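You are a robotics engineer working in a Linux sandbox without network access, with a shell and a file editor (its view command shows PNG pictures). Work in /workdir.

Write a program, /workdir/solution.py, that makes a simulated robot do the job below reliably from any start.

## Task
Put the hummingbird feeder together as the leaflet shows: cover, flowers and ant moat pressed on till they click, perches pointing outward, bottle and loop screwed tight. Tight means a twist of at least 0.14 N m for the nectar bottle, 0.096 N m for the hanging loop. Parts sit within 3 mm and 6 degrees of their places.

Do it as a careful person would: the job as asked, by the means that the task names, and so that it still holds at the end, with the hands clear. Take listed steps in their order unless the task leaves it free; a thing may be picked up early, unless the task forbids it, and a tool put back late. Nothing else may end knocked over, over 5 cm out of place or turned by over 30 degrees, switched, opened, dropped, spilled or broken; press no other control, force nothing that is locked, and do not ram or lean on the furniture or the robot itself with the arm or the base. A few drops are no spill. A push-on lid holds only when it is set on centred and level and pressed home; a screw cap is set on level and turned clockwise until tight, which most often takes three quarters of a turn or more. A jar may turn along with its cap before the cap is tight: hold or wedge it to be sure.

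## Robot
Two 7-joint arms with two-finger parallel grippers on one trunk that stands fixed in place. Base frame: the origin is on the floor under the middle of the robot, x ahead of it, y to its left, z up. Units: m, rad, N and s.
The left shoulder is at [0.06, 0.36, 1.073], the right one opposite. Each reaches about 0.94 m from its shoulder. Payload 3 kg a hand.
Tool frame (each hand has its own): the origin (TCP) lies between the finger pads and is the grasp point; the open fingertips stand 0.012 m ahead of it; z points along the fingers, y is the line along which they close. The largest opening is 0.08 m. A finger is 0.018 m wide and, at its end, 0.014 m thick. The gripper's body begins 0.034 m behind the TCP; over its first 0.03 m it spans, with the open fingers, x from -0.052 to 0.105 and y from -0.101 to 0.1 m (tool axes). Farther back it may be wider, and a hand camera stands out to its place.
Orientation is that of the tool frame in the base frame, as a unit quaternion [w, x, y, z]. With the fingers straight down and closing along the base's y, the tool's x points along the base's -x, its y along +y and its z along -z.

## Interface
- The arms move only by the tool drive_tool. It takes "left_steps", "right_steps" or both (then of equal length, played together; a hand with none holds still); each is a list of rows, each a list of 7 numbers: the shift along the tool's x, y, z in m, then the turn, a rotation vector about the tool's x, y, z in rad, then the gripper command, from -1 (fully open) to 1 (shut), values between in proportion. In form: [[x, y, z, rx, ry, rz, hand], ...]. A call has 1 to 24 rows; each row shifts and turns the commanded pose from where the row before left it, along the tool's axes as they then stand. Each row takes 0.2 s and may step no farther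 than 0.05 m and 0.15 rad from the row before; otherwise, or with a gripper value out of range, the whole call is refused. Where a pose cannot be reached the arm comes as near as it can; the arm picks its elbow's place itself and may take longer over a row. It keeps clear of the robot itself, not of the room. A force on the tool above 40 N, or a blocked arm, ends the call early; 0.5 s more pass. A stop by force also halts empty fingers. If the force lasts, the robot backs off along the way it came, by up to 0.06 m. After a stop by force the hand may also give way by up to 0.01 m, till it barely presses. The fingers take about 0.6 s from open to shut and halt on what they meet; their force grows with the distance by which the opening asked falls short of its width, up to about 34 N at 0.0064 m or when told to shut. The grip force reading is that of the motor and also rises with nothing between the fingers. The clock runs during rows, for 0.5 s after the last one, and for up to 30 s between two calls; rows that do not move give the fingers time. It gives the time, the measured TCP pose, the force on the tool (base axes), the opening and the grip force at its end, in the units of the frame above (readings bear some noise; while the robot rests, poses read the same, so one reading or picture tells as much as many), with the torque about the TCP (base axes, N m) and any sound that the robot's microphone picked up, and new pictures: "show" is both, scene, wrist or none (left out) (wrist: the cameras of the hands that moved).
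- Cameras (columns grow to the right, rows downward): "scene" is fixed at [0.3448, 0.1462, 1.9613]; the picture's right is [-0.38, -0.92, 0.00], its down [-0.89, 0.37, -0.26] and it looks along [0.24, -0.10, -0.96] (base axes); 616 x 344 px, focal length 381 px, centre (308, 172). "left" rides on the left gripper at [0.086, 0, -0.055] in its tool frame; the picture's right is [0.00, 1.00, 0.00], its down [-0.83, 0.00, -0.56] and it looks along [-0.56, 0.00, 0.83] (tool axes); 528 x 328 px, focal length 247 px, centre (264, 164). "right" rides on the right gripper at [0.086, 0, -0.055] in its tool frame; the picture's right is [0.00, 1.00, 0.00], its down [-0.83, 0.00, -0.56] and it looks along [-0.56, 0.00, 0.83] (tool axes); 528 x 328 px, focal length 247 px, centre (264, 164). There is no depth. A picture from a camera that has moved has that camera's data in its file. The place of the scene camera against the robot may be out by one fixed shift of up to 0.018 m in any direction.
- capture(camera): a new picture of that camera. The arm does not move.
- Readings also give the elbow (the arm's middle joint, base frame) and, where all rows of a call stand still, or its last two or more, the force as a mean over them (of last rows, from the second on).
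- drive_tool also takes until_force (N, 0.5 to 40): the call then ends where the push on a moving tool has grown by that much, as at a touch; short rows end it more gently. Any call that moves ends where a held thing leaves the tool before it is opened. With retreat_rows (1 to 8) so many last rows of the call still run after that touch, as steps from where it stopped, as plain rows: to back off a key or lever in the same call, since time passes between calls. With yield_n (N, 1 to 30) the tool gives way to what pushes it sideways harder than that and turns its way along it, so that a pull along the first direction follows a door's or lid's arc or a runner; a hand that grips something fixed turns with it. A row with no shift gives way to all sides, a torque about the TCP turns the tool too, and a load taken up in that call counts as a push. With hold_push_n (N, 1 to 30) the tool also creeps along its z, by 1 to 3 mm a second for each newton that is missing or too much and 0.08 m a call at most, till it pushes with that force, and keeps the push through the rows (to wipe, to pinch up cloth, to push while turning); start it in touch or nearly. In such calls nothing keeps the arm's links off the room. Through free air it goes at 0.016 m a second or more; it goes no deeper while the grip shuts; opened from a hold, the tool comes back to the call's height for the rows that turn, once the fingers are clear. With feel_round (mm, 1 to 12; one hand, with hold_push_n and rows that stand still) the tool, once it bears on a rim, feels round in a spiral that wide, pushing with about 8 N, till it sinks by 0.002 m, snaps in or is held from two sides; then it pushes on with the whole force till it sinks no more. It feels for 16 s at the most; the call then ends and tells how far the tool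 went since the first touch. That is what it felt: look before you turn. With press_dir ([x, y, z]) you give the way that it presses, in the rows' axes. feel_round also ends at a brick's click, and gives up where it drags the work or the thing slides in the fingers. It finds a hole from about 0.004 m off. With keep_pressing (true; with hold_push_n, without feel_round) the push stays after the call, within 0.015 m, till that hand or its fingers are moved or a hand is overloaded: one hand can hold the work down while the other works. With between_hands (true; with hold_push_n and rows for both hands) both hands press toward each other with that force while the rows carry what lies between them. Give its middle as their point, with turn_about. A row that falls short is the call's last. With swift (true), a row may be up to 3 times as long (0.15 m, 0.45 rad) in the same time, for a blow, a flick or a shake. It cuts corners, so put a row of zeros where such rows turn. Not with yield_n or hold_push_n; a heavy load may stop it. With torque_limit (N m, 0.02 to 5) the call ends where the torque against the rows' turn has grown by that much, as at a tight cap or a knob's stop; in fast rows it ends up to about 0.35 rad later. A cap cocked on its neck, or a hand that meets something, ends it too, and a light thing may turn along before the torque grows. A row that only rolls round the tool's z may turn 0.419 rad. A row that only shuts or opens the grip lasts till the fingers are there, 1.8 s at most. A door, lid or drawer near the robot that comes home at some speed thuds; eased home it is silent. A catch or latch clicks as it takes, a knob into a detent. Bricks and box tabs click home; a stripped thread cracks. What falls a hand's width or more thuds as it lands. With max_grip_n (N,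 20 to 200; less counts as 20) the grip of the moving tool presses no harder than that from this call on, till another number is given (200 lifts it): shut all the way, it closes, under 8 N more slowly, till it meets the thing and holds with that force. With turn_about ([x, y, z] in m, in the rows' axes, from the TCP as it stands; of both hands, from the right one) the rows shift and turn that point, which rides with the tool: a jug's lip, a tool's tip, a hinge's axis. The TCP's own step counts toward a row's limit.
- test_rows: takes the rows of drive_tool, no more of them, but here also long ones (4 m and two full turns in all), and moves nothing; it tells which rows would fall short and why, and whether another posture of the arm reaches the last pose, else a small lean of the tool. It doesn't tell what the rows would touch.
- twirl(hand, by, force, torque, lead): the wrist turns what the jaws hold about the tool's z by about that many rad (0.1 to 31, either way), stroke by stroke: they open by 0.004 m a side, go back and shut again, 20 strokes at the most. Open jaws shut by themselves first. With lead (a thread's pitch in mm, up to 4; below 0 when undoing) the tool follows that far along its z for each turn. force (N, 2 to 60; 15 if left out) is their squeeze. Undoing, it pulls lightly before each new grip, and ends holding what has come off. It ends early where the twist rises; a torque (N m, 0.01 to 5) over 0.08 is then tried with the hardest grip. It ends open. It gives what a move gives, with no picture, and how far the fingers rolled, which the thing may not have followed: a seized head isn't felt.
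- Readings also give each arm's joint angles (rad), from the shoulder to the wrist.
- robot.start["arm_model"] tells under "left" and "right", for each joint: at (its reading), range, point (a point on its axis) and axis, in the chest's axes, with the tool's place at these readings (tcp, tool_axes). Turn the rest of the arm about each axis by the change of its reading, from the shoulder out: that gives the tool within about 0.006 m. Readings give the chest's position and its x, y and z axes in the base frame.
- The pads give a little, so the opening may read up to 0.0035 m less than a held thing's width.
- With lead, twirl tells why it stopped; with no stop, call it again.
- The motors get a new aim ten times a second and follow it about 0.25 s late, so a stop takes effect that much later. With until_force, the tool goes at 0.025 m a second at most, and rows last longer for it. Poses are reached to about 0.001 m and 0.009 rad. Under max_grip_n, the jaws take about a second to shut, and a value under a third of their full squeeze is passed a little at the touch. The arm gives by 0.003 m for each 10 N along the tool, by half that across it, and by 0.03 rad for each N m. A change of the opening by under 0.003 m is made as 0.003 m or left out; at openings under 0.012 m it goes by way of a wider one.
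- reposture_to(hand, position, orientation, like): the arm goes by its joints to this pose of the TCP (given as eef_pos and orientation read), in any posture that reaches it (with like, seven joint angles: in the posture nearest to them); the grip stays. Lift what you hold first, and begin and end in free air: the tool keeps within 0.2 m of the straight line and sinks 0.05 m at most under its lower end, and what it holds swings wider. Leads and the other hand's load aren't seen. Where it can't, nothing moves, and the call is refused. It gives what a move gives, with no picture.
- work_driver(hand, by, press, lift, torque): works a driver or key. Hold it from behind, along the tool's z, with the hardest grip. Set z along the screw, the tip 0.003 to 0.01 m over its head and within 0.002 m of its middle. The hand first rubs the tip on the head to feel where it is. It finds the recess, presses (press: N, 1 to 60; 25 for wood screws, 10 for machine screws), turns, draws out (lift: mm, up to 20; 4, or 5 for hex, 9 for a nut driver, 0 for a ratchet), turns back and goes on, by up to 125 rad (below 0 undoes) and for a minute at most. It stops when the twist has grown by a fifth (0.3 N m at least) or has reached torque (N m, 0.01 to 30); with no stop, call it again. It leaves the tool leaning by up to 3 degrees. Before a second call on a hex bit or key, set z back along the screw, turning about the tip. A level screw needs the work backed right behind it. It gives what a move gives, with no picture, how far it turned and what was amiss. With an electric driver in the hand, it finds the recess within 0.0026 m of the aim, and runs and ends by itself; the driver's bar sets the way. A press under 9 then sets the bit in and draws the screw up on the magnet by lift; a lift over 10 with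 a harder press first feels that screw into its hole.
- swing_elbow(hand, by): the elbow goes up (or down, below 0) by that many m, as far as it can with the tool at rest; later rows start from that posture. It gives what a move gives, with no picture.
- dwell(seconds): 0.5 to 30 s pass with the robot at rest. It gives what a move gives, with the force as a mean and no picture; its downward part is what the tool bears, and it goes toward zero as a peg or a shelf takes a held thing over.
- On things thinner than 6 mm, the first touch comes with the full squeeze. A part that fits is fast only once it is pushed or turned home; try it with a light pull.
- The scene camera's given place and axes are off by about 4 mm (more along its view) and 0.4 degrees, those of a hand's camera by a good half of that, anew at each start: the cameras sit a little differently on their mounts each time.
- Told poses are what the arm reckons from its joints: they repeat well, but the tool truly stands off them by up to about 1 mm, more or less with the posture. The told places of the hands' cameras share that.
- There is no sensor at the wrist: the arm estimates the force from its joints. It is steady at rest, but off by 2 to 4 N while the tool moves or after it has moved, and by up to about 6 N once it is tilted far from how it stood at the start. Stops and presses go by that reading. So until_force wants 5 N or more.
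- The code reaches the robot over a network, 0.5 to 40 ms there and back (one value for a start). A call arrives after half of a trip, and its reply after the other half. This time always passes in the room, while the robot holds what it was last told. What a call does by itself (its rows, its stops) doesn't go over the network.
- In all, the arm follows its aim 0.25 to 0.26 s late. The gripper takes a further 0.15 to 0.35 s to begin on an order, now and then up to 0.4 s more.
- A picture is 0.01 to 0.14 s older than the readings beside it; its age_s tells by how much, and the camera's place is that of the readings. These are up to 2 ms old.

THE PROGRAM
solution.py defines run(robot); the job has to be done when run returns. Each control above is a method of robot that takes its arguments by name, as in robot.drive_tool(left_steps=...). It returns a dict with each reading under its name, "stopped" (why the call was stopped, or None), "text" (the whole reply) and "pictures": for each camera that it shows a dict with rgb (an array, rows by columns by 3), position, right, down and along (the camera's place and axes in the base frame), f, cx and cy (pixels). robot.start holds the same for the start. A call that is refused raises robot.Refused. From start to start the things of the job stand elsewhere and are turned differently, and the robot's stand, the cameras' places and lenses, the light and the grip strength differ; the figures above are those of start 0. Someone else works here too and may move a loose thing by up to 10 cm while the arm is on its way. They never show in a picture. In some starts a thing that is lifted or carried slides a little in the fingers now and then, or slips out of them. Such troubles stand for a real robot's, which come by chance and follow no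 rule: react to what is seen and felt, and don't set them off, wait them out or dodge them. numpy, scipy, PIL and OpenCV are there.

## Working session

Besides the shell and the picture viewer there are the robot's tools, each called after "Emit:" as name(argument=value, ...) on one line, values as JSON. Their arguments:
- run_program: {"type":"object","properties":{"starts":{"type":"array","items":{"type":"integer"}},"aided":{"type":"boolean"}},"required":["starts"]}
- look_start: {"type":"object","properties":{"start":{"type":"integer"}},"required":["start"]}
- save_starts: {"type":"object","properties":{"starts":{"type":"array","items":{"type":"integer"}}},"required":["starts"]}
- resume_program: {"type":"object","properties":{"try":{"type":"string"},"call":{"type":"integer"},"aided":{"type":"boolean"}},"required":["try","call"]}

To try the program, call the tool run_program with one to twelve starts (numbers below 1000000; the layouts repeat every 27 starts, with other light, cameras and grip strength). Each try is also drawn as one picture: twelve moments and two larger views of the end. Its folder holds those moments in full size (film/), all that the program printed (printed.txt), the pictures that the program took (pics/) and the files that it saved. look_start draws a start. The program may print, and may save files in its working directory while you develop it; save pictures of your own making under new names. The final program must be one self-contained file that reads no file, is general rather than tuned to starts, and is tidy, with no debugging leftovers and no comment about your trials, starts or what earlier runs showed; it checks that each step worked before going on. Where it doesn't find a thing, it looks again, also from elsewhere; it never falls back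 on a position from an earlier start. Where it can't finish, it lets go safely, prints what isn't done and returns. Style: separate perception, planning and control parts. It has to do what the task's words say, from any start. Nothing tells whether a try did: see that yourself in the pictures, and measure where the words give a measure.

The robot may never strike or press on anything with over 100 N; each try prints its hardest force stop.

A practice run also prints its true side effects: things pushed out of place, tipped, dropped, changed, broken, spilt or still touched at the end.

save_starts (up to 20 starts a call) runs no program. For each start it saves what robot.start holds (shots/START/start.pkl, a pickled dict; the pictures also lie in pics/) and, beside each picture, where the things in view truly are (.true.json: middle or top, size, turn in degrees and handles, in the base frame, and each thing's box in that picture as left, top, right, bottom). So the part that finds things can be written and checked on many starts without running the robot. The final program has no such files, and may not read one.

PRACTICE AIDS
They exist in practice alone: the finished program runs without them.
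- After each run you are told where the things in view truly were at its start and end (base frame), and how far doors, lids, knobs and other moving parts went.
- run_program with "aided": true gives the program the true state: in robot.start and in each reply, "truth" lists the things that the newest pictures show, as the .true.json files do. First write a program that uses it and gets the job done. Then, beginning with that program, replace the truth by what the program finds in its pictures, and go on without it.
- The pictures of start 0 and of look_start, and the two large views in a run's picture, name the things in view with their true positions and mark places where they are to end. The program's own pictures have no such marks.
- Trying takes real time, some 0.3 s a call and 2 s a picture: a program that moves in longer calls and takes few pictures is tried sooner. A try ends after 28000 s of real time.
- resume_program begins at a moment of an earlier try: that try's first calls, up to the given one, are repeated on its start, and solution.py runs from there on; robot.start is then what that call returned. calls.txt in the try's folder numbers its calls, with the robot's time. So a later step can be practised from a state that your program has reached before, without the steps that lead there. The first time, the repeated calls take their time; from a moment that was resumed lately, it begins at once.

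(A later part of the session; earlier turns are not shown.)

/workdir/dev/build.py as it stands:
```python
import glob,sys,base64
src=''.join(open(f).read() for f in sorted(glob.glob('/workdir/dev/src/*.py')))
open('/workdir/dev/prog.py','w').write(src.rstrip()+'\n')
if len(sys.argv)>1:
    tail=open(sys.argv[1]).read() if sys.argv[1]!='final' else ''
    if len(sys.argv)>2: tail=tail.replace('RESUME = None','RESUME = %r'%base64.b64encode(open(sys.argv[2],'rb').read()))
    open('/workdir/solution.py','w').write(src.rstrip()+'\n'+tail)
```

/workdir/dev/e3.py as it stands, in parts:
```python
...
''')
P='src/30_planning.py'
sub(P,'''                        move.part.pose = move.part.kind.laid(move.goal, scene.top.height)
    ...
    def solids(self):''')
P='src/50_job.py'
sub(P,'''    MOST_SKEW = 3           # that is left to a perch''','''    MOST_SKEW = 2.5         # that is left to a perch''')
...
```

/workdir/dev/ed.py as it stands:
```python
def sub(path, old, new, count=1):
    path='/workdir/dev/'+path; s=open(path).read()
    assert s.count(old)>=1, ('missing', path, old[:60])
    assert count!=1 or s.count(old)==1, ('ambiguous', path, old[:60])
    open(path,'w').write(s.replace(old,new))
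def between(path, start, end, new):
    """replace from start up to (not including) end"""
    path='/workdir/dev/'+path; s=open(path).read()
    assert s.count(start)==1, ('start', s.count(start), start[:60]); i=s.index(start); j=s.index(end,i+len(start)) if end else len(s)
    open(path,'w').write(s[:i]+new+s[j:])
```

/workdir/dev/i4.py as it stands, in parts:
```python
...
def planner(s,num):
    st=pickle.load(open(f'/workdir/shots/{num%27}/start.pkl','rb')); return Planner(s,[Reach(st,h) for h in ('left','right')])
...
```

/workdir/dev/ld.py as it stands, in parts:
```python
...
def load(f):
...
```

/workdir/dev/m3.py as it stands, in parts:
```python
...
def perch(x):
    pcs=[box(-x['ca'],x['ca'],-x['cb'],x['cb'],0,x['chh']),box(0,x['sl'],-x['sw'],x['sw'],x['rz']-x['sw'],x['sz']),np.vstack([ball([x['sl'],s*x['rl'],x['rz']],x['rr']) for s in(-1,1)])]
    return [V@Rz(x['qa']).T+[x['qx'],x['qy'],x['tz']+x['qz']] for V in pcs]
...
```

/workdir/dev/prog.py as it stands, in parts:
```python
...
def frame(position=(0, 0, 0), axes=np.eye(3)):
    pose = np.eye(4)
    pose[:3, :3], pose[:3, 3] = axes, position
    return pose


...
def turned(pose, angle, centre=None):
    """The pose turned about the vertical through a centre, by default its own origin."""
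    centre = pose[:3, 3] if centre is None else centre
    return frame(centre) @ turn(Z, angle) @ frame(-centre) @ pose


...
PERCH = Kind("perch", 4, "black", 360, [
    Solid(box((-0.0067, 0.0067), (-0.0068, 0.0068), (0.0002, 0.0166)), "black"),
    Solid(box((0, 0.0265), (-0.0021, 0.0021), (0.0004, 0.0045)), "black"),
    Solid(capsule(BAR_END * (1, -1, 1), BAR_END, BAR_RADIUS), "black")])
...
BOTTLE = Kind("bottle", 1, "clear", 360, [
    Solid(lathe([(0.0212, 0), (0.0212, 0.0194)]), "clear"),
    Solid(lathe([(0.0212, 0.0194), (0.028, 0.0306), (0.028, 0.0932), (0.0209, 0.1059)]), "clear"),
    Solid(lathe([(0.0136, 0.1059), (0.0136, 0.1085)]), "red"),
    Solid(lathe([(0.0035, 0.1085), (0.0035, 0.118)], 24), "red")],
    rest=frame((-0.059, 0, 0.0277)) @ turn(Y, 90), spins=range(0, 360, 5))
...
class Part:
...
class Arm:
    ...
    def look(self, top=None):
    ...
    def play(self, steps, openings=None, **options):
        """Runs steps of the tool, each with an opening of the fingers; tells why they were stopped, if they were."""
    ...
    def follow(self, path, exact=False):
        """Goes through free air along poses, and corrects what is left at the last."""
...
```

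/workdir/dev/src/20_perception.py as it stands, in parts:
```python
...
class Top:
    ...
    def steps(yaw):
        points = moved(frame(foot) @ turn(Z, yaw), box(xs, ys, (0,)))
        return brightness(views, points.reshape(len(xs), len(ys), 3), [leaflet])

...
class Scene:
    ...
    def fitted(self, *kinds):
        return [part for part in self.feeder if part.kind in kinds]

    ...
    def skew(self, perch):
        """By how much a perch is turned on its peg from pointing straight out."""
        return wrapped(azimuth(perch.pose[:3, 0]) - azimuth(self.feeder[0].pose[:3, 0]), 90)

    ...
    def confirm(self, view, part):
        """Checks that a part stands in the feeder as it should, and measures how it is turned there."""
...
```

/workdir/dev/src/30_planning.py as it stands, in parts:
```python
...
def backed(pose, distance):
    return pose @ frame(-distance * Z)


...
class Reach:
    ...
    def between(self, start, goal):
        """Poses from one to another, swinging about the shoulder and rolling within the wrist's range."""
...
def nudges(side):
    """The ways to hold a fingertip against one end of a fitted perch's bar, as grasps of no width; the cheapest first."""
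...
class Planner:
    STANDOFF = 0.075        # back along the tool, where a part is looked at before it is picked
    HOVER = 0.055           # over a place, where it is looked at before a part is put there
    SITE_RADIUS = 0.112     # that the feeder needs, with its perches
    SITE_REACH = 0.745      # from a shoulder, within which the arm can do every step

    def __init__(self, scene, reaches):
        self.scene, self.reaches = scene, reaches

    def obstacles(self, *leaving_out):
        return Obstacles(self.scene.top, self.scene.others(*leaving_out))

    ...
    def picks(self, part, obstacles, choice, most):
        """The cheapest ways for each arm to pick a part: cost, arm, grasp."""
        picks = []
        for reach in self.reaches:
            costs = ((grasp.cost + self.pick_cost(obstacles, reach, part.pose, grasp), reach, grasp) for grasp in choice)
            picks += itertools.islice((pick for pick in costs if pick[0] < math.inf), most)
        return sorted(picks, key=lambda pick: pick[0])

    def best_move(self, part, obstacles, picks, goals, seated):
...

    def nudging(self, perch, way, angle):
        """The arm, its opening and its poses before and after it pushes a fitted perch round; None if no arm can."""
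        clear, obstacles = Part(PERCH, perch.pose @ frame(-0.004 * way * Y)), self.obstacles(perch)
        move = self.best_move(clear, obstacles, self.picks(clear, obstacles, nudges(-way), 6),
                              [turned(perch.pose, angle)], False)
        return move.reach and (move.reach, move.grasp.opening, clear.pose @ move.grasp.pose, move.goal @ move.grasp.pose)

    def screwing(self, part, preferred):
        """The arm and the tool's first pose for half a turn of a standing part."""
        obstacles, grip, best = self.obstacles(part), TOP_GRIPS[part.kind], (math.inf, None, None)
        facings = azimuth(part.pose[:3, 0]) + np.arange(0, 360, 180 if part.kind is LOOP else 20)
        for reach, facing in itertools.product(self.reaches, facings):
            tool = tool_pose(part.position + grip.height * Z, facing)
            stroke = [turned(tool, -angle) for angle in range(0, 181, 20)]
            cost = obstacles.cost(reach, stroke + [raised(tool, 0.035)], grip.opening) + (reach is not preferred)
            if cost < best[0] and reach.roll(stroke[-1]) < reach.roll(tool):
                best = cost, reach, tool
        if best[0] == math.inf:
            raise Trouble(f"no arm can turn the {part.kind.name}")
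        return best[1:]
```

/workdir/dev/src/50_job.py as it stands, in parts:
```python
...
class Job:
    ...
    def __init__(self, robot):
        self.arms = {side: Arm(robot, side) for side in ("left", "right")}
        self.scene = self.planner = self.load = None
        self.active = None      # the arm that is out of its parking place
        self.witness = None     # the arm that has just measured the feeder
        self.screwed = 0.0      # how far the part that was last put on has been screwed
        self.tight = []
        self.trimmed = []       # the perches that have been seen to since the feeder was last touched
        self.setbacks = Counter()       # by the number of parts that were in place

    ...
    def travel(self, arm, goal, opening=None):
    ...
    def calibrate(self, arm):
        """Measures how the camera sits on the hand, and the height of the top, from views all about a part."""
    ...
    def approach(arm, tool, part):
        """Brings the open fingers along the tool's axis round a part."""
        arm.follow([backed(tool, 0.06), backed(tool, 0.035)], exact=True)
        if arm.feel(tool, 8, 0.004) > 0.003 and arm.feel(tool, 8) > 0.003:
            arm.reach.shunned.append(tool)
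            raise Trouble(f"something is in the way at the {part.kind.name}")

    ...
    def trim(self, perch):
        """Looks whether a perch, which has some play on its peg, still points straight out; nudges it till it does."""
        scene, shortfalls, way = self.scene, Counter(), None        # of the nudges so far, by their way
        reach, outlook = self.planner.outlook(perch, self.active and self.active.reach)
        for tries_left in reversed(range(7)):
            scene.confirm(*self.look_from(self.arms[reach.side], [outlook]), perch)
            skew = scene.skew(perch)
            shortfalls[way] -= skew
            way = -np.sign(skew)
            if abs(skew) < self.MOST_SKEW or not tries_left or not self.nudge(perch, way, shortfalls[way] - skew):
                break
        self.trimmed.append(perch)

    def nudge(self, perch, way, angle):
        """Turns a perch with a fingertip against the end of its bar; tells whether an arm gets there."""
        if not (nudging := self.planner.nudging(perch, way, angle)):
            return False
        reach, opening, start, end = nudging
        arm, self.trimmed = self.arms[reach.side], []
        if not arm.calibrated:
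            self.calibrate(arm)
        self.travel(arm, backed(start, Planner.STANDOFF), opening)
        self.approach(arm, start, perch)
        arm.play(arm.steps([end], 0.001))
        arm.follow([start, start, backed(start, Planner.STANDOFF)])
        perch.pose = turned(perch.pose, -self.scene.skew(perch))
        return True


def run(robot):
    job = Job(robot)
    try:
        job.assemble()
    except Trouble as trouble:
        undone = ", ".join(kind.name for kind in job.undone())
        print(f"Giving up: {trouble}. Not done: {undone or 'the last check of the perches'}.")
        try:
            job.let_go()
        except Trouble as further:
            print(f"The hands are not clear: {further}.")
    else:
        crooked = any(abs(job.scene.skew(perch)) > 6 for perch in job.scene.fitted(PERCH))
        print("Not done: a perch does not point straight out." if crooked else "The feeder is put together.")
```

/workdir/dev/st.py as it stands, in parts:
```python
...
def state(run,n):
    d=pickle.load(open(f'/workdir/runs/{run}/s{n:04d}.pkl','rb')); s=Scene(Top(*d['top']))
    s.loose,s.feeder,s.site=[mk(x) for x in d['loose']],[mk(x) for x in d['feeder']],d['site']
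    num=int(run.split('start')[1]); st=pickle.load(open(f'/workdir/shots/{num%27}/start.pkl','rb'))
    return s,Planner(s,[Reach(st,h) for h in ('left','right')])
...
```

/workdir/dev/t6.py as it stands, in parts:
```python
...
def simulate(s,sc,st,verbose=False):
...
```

```bash
cd /workdir/dev; python - <<'E'
from ed import *
P='src/30_planning.py'
between(P,'    def nudging(self, perch, way, angle):','    def screwing(self','''    def nudging(self, perch, way):
        """The best way to bring a fingertip beside a fitted perch's bar, and push it round one way till it is straight."""
        beside, obstacles = Part(PERCH, perch.pose @ frame(-way * self.NUDGE_GAP * Y)), self.obstacles(perch)
        return self.best_move(beside, obstacles, self.picks(beside, obstacles, nudges(-way), 6),
                              [turned(perch.pose, -self.scene.skew(perch))], False)

''')
sub(P,'''    SITE_RADIUS = 0.112''','''    NUDGE_GAP = 0.004       # between a fingertip and the bar of a perch before it is pushed
    SITE_RADIUS = 0.112''')
P='src/50_job.py'
between(P,'        if not (nudging := ','def run(robot)','''        move = self.planner.nudging(perch, way)
        if move.cost == math.inf:
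            return False
        arm, self.trimmed = self.arms[move.reach.side], []
        if not arm.calibrated:
            self.calibrate(arm)
        self.travel(arm, backed(move.part.pose @ move.grasp.pose, Planner.STANDOFF), move.grasp.opening)
        self.scene.confirm(arm.look(self.scene.top), perch)
        start = perch.pose @ frame(-way * Planner.NUDGE_GAP * Y) @ move.grasp.pose
        self.approach(arm, start, perch)
        arm.play(arm.steps([turned(perch.pose, angle) @ move.grasp.pose], 0.001))
        arm.follow([start, start, backed(start, Planner.STANDOFF)])
        perch.pose = turned(perch.pose, -self.scene.skew(perch))
        return True


''')
E
python build.py;  OMP_NUM_THREADS=1 timeout 550 python smoke.py 042_start4 597 | tail -5; cat /tmp/p1 /tmp/p2 | tail -n +1 | cut -c1-260 | sort -n | tail -17
```

```text
confirm [0.67 0.05 0.89] 5.684341886080802e-14
confirm [ 0.76 -0.06  0.89] 1
confirm [0.77 0.05 0.89] -6
 nudge False 1.0 6.000000000000007 right 0.08
done 121
0 [ 0.66 -0.07] ['l', 'r'] Rcov~0.0 Rbas>0.0 Lper>0.6 Lper>0.7 HOLE Rper>0.8 Lper>1.9 Rcov>0.0 Lflo>0.7 Lflo>1.0 Lflo>1.0 Rflo>1.5 Rbot>1.7 Rmoa>0.6 Rloo>1.7 | 31s 6.0
1 [ 0.6  -0.06] ['l', 'r'] Rcov~0.0 Rbas>0.0 Lper>0.6 Rper>0.6 Lper>0.6 HOLE Lper>0.9 Rcov>0.0 Lflo>0.7 Lflo>0.7 Lflo>1.0 Lflo>1.1 Rbot~1.0 Rbot>0.1 Rmoa>0.3 Rloo>1.8 | 29s 4.8
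2 [0.66 0.02] ['l', 'r'] Rcov~0.0 Rbas>0.0 Lper>0.6 Rper>0.6 Lper>0.9 Lper>0.9 HOLE Rcov>0.0 Lflo>0.7 Lflo>0.7 Lflo>0.9 Rflo>1.0 Rbot~0.5 Rbot>0.0 Rmoa~1.6 Rmoa>0.0 Rloo>2.1 | 23s 3.2
3 [ 0.65 -0.06] ['l', 'r'] Rcov~0.0 Rflo~0.0 HOLE Rflo~0.0 Rbas>0.1 Rper>0.6 Lper>0.6 Lper>0.9 Rper>1.6 Rcov>0.0 Rflo>0.7 HOLE Rflo>0.7 Lflo>1.0 Lflo>1.0 Rbot>0.5 Rmoa>0.0 Rloo~0.0 Rloo>1.3 | 34s 5.5
4 [ 0.7  -0.01] ['l', 'r'] Rcov~0.4 Rmoa~0.0 Rbas>1.3 Lper>0.9 Lper>1.0 Lper>1.5 Lper~0.7 Lper>1.5 HOLE Rcov>0.0 Lflo>0.7 Lflo>0.9 HOLE Lflo>0.9 Lflo>1.0 Rbot~0.3 Rbot>0.0 Rmoa>0.1 Rloo~2.3 Rloo>1.3 | 34s 3.6
5 [ 0.72 -0.3 ] ['r'] Rloo~2.0 Rbas>0.0 Rper>1.8 HOLE Lper~0.3 Rper>0.6 HOLE Lper~1.2 Rper>0.6 HOLE Lper~0.0 Rper>0.6 Rcov>0.0 Rflo>0.8 Rflo>0.9 Rflo>1.3 Lflo~0.0 Rflo>0.7 Rbot~0.6 Rbot>0.0 Rmoa>0.0 Rloo>1.3 | 34s 5.2
6 [ 0.6  -0.06] ['l', 'r'] Rcov~0.0 Rbas>0.0 Lper>0.9 Lper>0.9 Rper>2.1 HOLE Rper>2.7 HOLE Rcov>0.0 Lflo>0.7 Lflo>0.7 Lflo>1.0 Lflo>1.1 Rbot>0.1 Rmoa>0.0 Rloo>1.7 | 41s 8.6
7 [ 0.62 -0.09] ['l', 'r'] Rcov~0.0 Rbas>0.0 Lper>0.6 Lper>0.7 HOLE Rper~1.0 Rper>0.6 Lper~0.9 Lper>1.2 Rcov>0.0 Lflo>0.7 Rflo>0.9 Lflo>1.1 Lflo>1.1 Rbot~0.3 Rbot>0.0 Rmoa>0.5 Rloo>1.8 | 39s 10.1
8 [ 0.57 -0.09] ['l', 'r'] Rcov~0.0 Rmoa~0.1 Rbas>0.0 Lper>0.6 Lper>0.7 Rper>1.9 HOLE Lper>2.0 Rcov>0.0 Lflo>0.8 Lflo>0.8 Lflo>1.0 Lflo>1.3 Rbot~2.9 Rbot>0.3 Rmoa>0.0 Rloo>1.5 | 40s 6.6
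9 [ 0.6  -0.06] ['l', 'r'] Rcov~0.0 Rbas>0.0 Lper>0.6 Lper>0.9 HOLE Rper~1.3 Rper>0.6 Lper~0.4 Rper>1.1 Rcov>0.0 Lflo>0.7 Lflo>0.7 Lflo>1.0 Lflo>1.1 Rbot>0.4 Rmoa>0.3 Rloo~0.0 Rloo>1.3 | 43s 5.7
10 [ 0.65 -0.01] ['l', 'r'] Rcov~0.0 Rper~5.2 Rbas>0.0 Rper>0.6 Rper>0.9 Lper>3.0 Rper~1.1 Rper>0.9 HOLE Rcov>0.0 Lflo>0.7 Lflo>0.7 Lflo>0.9 HOLE Lflo>1.0 Rbot>0.3 Rmoa>0.3 Rloo~0.0 Rloo>1.3 | 23s 3.5
11 [ 0.7 -0. ] ['l', 'r'] Rper~1.1 HOLE Rcov~0.5 Rmoa~0.7 Rbot~5.4 Rloo~3.5 HOLE Rbas>0.0 Lper>0.6 Lper>0.6 Rper>0.9 Lper>1.6 Rcov>0.3 Lflo>0.7 Lflo>0.9 Lflo>1.0 Lflo>1.2 Rbot>0.4 Rmoa>0.2 Rloo>1.4 | 37s 4.2
12 [ 0.56 -0.09] ['l', 'r'] Rcov~0.0 Rbas>0.0 Rper>0.9 Lper>1.0 HOLE Rper~1.1 Rper>0.6 Lper~1.1 Lper>0.6 Rcov>0.0 Lflo>0.8 Lflo>0.8 Lflo>1.0 Lflo>1.2 Rbot>2.2 Rmoa>0.0 Rloo>1.6 | 44s 11.2
13 [ 0.68 -0.41] ['r'] Rmoa~0.0 Rbas>0.0 Rper>1.0 HOLE Rper>1.1 HOLE Rper>2.3 Lper~0.6 Rper>1.4 Rcov>0.0 Rflo>0.7 Rflo>0.7 Rflo>1.0 Rflo>1.3 Rbot~2.2 Rbot>0.0 Rmoa>0.0 Rloo~2.1 Rloo>1.5 | 45s 6.9
14 [ 0.62 -0.09] ['l', 'r'] Rcov~0.3 Rbas>0.0 Lper>0.6 Lper>0.7 HOLE Lper~1.1 Rper>0.9 HOLE Lper~0.6 Lper>1.2 Rcov>0.2 Lflo>0.7 Lflo>1.0 Lflo>1.1 Lflo>1.1 Rbot~1.8 Lbot>0.1 Rmoa>0.0 Rloo>1.9 | 45s 8.1
15 [ 0.65 -0.  ] ['l', 'r'] Rper~0.4 Rcov~1.1 Rflo~0.1 Rbas>0.0 Lper>0.6 Rper>0.6 Lper>0.6 Lper>0.9 Rcov>0.6 Rflo>0.7 Lflo>0.7 HOLE Lflo>0.9 Lflo>1.0 Rbot>0.1 Rmoa>0.0 Rloo~0.0 Rloo>1.3 | 36s 4.5
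16 [ 0.65 -0.04] ['l', 'r'] Rcov~0.0 Rbas>0.0 Lper>0.9 Lper>1.1 HOLE Lper>2.7 Rper~1.0 Rper>0.9 Rcov>0.0 Lflo>0.7 Lflo>0.7 Lflo>1.0 Lflo>1.1 Rbot>0.6 Rmoa>0.6 Rloo>1.8 | 40s 11.0
```

```bash
cd /workdir/dev; python - <<'E'
from ed import *
P='src/50_job.py'
sub(P,'''            if abs(skew) < self.MOST_SKEW or not tries_left or not self.nudge(perch, way, shortfalls[way] - skew):
                break
        self.trimmed.append(perch)
''','''            if abs(skew) < self.MOST_SKEW or not tries_left or not self.nudge(perch, way, shortfalls[way] - skew):
                break
        self.trimmed.append(perch)
        if abs(skew) > 2 * self.MOST_SKEW and self.spare_turns:     # tightening again brings it round to the arms
            self.spare_turns -= 1
            self.tight, self.trimmed = scene.fitted(BOTTLE), []
''')
sub(P,'''        self.setbacks = Counter()''','''        self.spare_turns = 4    # of the feeder, to get at a crooked perch
        self.setbacks = Counter()''')
sub(P,"2 * self.MOST_SKEW and","4.5 and")
E
python build.py;  OMP_NUM_THREADS=1 timeout 550 python smoke.py 042_start4 597 | tail -12; cat /tmp/p1 /tmp/p2 | cut -c1-260 | sort -n | tail -n +18; python build.py tail.py
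```

```text
 nudge True 1.0 6.0 right 0.04
confirm [ 0.77 -0.05  0.89] 4.0
confirm [ 0.77 -0.05  0.89] 4.0
 nudge True -1.0 -4.0 right 0.001
confirm [ 0.77 -0.05  0.89] -4.0
confirm [ 0.77 -0.05  0.89] -4.0
 nudge True 1.0 0.0 right 0.04
confirm [ 0.77 -0.05  0.89] 0.0
confirm [0.76 0.06 0.89] 5.684341886080802e-14
confirm [0.66 0.04 0.89] 0.0
confirm [ 0.67 -0.06  0.89] 1
done 161
18 [ 0.56 -0.09] ['l', 'r'] Rcov~0.3 Rbas>0.0 Lper>0.6 Lper>0.7 Lper>1.2 Rper~1.9 Rper>0.6 Rcov>0.2 Rflo>0.7 Lflo>0.8 Lflo>1.0 Lflo>1.2 Rbot>0.0 Rmoa>0.0 Rloo~0.0 Rloo>1.3 | 32s 5.6
20 [ 0.65 -0.02] ['l', 'r'] Rper~0.0 HOLE Rflo~0.0 Rper~0.0 Rcov~0.0 Rbas>0.0 Lper>0.6 Rper>0.6 HOLE Rper>0.6 HOLE Lper>1.0 Rcov>0.0 Lflo>0.7 Rflo>0.7 HOLE Lflo>1.0 Lflo>1.0 Rbot>0.1 Rmoa>0.2 Rloo>1.7 | 50s 8.2
```

```bash
sleep 200; ps aux | grep t6.py | head -3; cat /tmp/p1 /tmp/p2 | cut -c1-300 | sort -n | tail -n +18
```

```text
agent    11707  0.0  0.0   4320  2640 ?        S    06:52   0:00 grep t6.py
17 [ 0.72 -0.39] Rbas>0.0 Rper>0.6 Rper~1.0 HOLE Rper>0.6 Lper~0.4 Rper>1.6 HOLE Lper~0.5 OFF Rper>2.1 Rcov>0.0 Rflo>0.8 Rflo>1.3 Lflo~0.0 Rflo>0.7 Lflo~0.0 Rflo>0.9 Rbot>0.5 Rmoa>0.0 FAIL no arm can get the loop to its place
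18 [ 0.56 -0.09] ['l', 'r'] Rcov~0.3 Rbas>0.0 Lper>0.6 Lper>0.7 Lper>1.2 Rper~1.9 Rper>0.6 Rcov>0.2 Rflo>0.7 Lflo>0.8 Lflo>1.0 Lflo>1.2 Rbot>0.0 Rmoa>0.0 Rloo~0.0 Rloo>1.3 | 32s 5.6
19 [ 0.57 -0.5 ] ['r'] Rbas>0.0 Rper>0.6 Rper>0.6 HOLE Rper>0.9 HOLE Lper~1.0 Rper>0.9 Rcov>0.0 Rflo>0.7 Rflo>0.8 Rflo>1.1 Lflo~0.3 Rflo>1.2 Rbot>0.0 Rmoa>0.0 Rloo~0.0 Rloo>1.3 | 23s 3.4
20 [ 0.65 -0.02] ['l', 'r'] Rper~0.0 HOLE Rflo~0.0 Rper~0.0 Rcov~0.0 Rbas>0.0 Lper>0.6 Rper>0.6 HOLE Rper>0.6 HOLE Lper>1.0 Rcov>0.0 Lflo>0.7 Rflo>0.7 HOLE Lflo>1.0 Lflo>1.0 Rbot>0.1 Rmoa>0.2 Rloo>1.7 | 50s 8.2
21 [ 0.6  -0.06] ['l', 'r'] Rcov~0.0 Rbas>0.0 Lper>0.6 Lper>0.6 HOLE Lper>1.1 Rper~1.8 Rper>0.6 Rcov>0.0 Lflo>0.7 Lflo>0.7 Lflo>1.0 Lflo>1.1 Rbot~0.7 Rbot>0.4 Rmoa>0.0 Rloo>1.3 | 21s 4.8
22 [ 0.62 -0.07] ['l', 'r'] Lcov~0.0 Rbas>0.0 Lper>0.6 Lper>0.8 HOLE Rper~1.0 Rper>0.9 Lper~1.1 Lper>1.2 HOLE Lcov>0.1 Lflo>0.8 Lflo>0.8 Lflo>1.0 Lflo>1.2 Rbot~0.3 Rbot>0.0 Rmoa>0.0 Rloo~0.0 Rloo>1.3 | 35s 4.2
23 [ 0.6  -0.06] ['l', 'r'] Rcov~0.3 Rbas>0.0 Lper>0.6 Lper>0.6 Lper>1.4 Rper~0.9 Rper>1.6 Rcov>0.3 Lflo>0.7 Lflo>0.7 Lflo>1.0 Lflo>1.1 Rbot>0.0 Rmoa>0.0 Rloo>1.3 | 26s 5.4
24 [ 0.6  -0.06] ['l', 'r'] Rper~0.6 Rcov~0.7 Rbas>0.0 Lper>0.6 Rper>0.6 Lper>0.9 HOLE Lper~0.8 Lper>0.9 Rcov>0.3 Lflo>0.7 Lflo>0.7 HOLE Lflo>1.0 Lflo>1.1 Rbot>0.3 Rmoa>0.0 Rloo>1.3 | 30s 5.5
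25 [0.65 0.03] ['l', 'r'] Rmoa~0.0 Rcov~0.0 Rbas>0.0 Lper>0.6 Lper>0.6 Lper>3.3 HOLE Lper~0.8 Lper>0.9 Rcov>0.0 Lflo>0.7 Lflo>0.7 Rflo>0.9 Lflo>1.0 Rbot>0.0 Rmoa>0.0 Rloo~0.0 Rloo>1.3 | 31s 5.0
26 [0.65 0.08] ['l', 'r'] Lper~0.0 Rcov~0.0 Rbas>0.0 Lper>0.6 Lper>0.6 Lper>2.0 HOLE Rper~2.4 Rper>1.3 Rcov>0.1 Lflo>0.7 Lflo>0.7 Lflo>0.9 Lflo>1.1 Rbot>0.1 Rmoa>0.4 Rloo>2.3 | 31s 5.4
```

```bash
cd /workdir/dev; grep "MOVE\|SETBACK\|inspect" ../runs/042_start17/log.txt | head -8 | cut -c1-140; cat > z10.py <<'E'
from st import *
import t6
run,n=sys.argv[1],int(sys.argv[2]); s,pl=state(run,n)
st=pickle.load(open(f'/workdir/shots/{int(run.split("start")[1])%27}/start.pkl','rb')); t6.simulate(run,s,st)
E
n=$(grep MOVE ../runs/042_start17/log.txt | head -1 | sed 's/\[\([0-9]*\)\].*/\1/'); OMP_NUM_THREADS=1 timeout 500 python z10.py 042_start17 $n
```

```text
[40]  inspect loop 3 askew False fitted False [ 0.939 -0.181  0.895] lean 0 err [ 0.9 -0.7  0.9] yaw -2.2 tilt 106/102 0.29/250 0.40/249 0.6
[40] MOVE right loop lay cost 3.1 [ 0.939 -0.181] -> [ 0.877 -0.183] pitch 30 t298
[60]  inspect loop 4 askew False fitted False [ 0.884 -0.192  0.895] lean 0 err [1.  0.3 0.9] yaw -3.3 tilt 106/102 0.77/602 0.78/600 0.60/6
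[60] MOVE right loop lay cost 3.9 [ 0.884 -0.192] -> [ 0.763 -0.215] pitch 46 t339
[70] SETBACK the fingers missed the loop
[103]  inspect loop 5 askew False fitted False [ 0.874 -0.197  0.895] lean 0 err [0.9 0.5 0.9] yaw 3.1 tilt 106/106 0.43/738 0.58/803 0.50/7
[103] MOVE right loop lay cost 2.0 [ 0.874 -0.197] -> [ 0.763 -0.215] pitch 38 t410
[115] SETBACK a part has slipped out of the right hand
042_start17 [ 0.72 -0.39] ['r'] Rloo=3.1 Rloo~3.9 Rbas>0.0 Rper>0.6 Lper~0.6 Rper>2.1 Lper~0.3 Rper>2.1 HOLE Lper~0.3 Rper>2.4 Rcov>0.0 Rflo>0.8 Rflo>1.2 Lflo~0.0 Rflo>0.9 Lflo~0.0 Rflo>1.0 Rbot>0.5 Rmoa>0.0 Rloo>1.3 | 23s 1.7
```

```bash
cd /workdir && ls && wc -l solution.py dev/src/*.py && tail -30 solution.py
```

```text
dev
pics
runs
shots
solution.py
start0
  2509 solution.py
   118 dev/src/00_geometry.py
   201 dev/src/10_parts.py
   865 dev/src/20_perception.py
   649 dev/src/30_planning.py
   152 dev/src/40_control.py
   421 dev/src/50_job.py
  4915 total
wrap(Job, 'nudge', None, lambda r, job, p, way, a: P('  nudge', r, '%.1f' % a, job.active and job.active.side, job.active and job.active.opening))
wrap(Job, 'recover', lambda job, t: P('SETBACK', t))
_undone = Job.undone
Job.undone = lambda job: [] if LOG.get('stop') and len(job.scene.feeder) >= LOG['stop'] else _undone(job)
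wrap(Arm, 'slide', lambda arm, s, pressing: P('  slide from', arm.pose[:3, 3].round(4), pressing), lambda r, arm, s, pressing: P('  slid to', arm.pose[:3, 3].round(4), arm.reading[arm.side + '_wrist_force']))
def _held0(job, view):
    arm, part, grasp, _ = job.load; LOG['g'] = grasp.pose; part.pose = arm.pose @ inverse(grasp.pose); dump('held', job.scene, view, part, arm.pose)
def _held1(r, job, view):
    c = inverse(job.load.grasp.pose) @ LOG['g']
    P(' held', (c[:3, 3] * 1e3).round(1), np.degrees(rotation_vector(c[:3, :3])).round(1), 'w', job.load.arm.width, truth_error(job.load.part), fits())
wrap(Job, 'check_load', _held0, _held1)
wrap(Arm, 'grip', None, lambda r, arm, w: r or P('  grip wanted', w, 'got', arm.width))
wrap(Arm, 'press', None, lambda r, arm, h, f: P('  press', f, '%.1f' % (r * 1e3), arm.clicked))
wrap(Arm, 'search', None, lambda r, arm: P('  search', 'z %.4f' % arm.pose[2, 3], arm.clicked))
wrap(Arm, 'screw', None, lambda r, arm, a, p: P('  screw', a, 'z %.4f' % arm.pose[2, 3], 'F', arm.bearing))
def run(robot):
    job = LOG['job'] = Job(Spy(robot))
    if RESUME:
        d = pickle.loads(base64.b64decode(RESUME)); K = {k.name + '#' * i: k for k in KINDS for i in range(6)}; s = job.scene = Scene(Top(*d['top'])); LOG['calls'] = d['calls']
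        s.loose, s.feeder, s.site = [Part(K[x[0]], x[1]) for x in d['loose']], [Part(K[n], p) for n, p in d['feeder']], d['site']
        for p, x in zip(s.loose, d['loose']): p.doubtful, p.askew = x[2:] or (False, False)
        job.planner = Planner(s, [a.reach for a in job.arms.values()]); job.active = job.arms.get(d['active'])
        for h, a in job.arms.items(): a.opening, a.calibrated, a.mount, a.offset = d['arms'][h]
        LOG['stop'] = d.get('stop'); LOG['drop'] = d.get('drop'); job.screwed = d['screwed']; job.tight = [p for p in s.feeder if p.kind.name in d['tight']]
    try:
        job.assemble(); P('DONE setbacks', job.setbacks.total(), 't%.0f' % (time.time() - LOG['t0']))
    except Trouble as trouble:
        P('GAVE UP', trouble)
        try: job.let_go()
        except Trouble as e: P('not clear', e)
```

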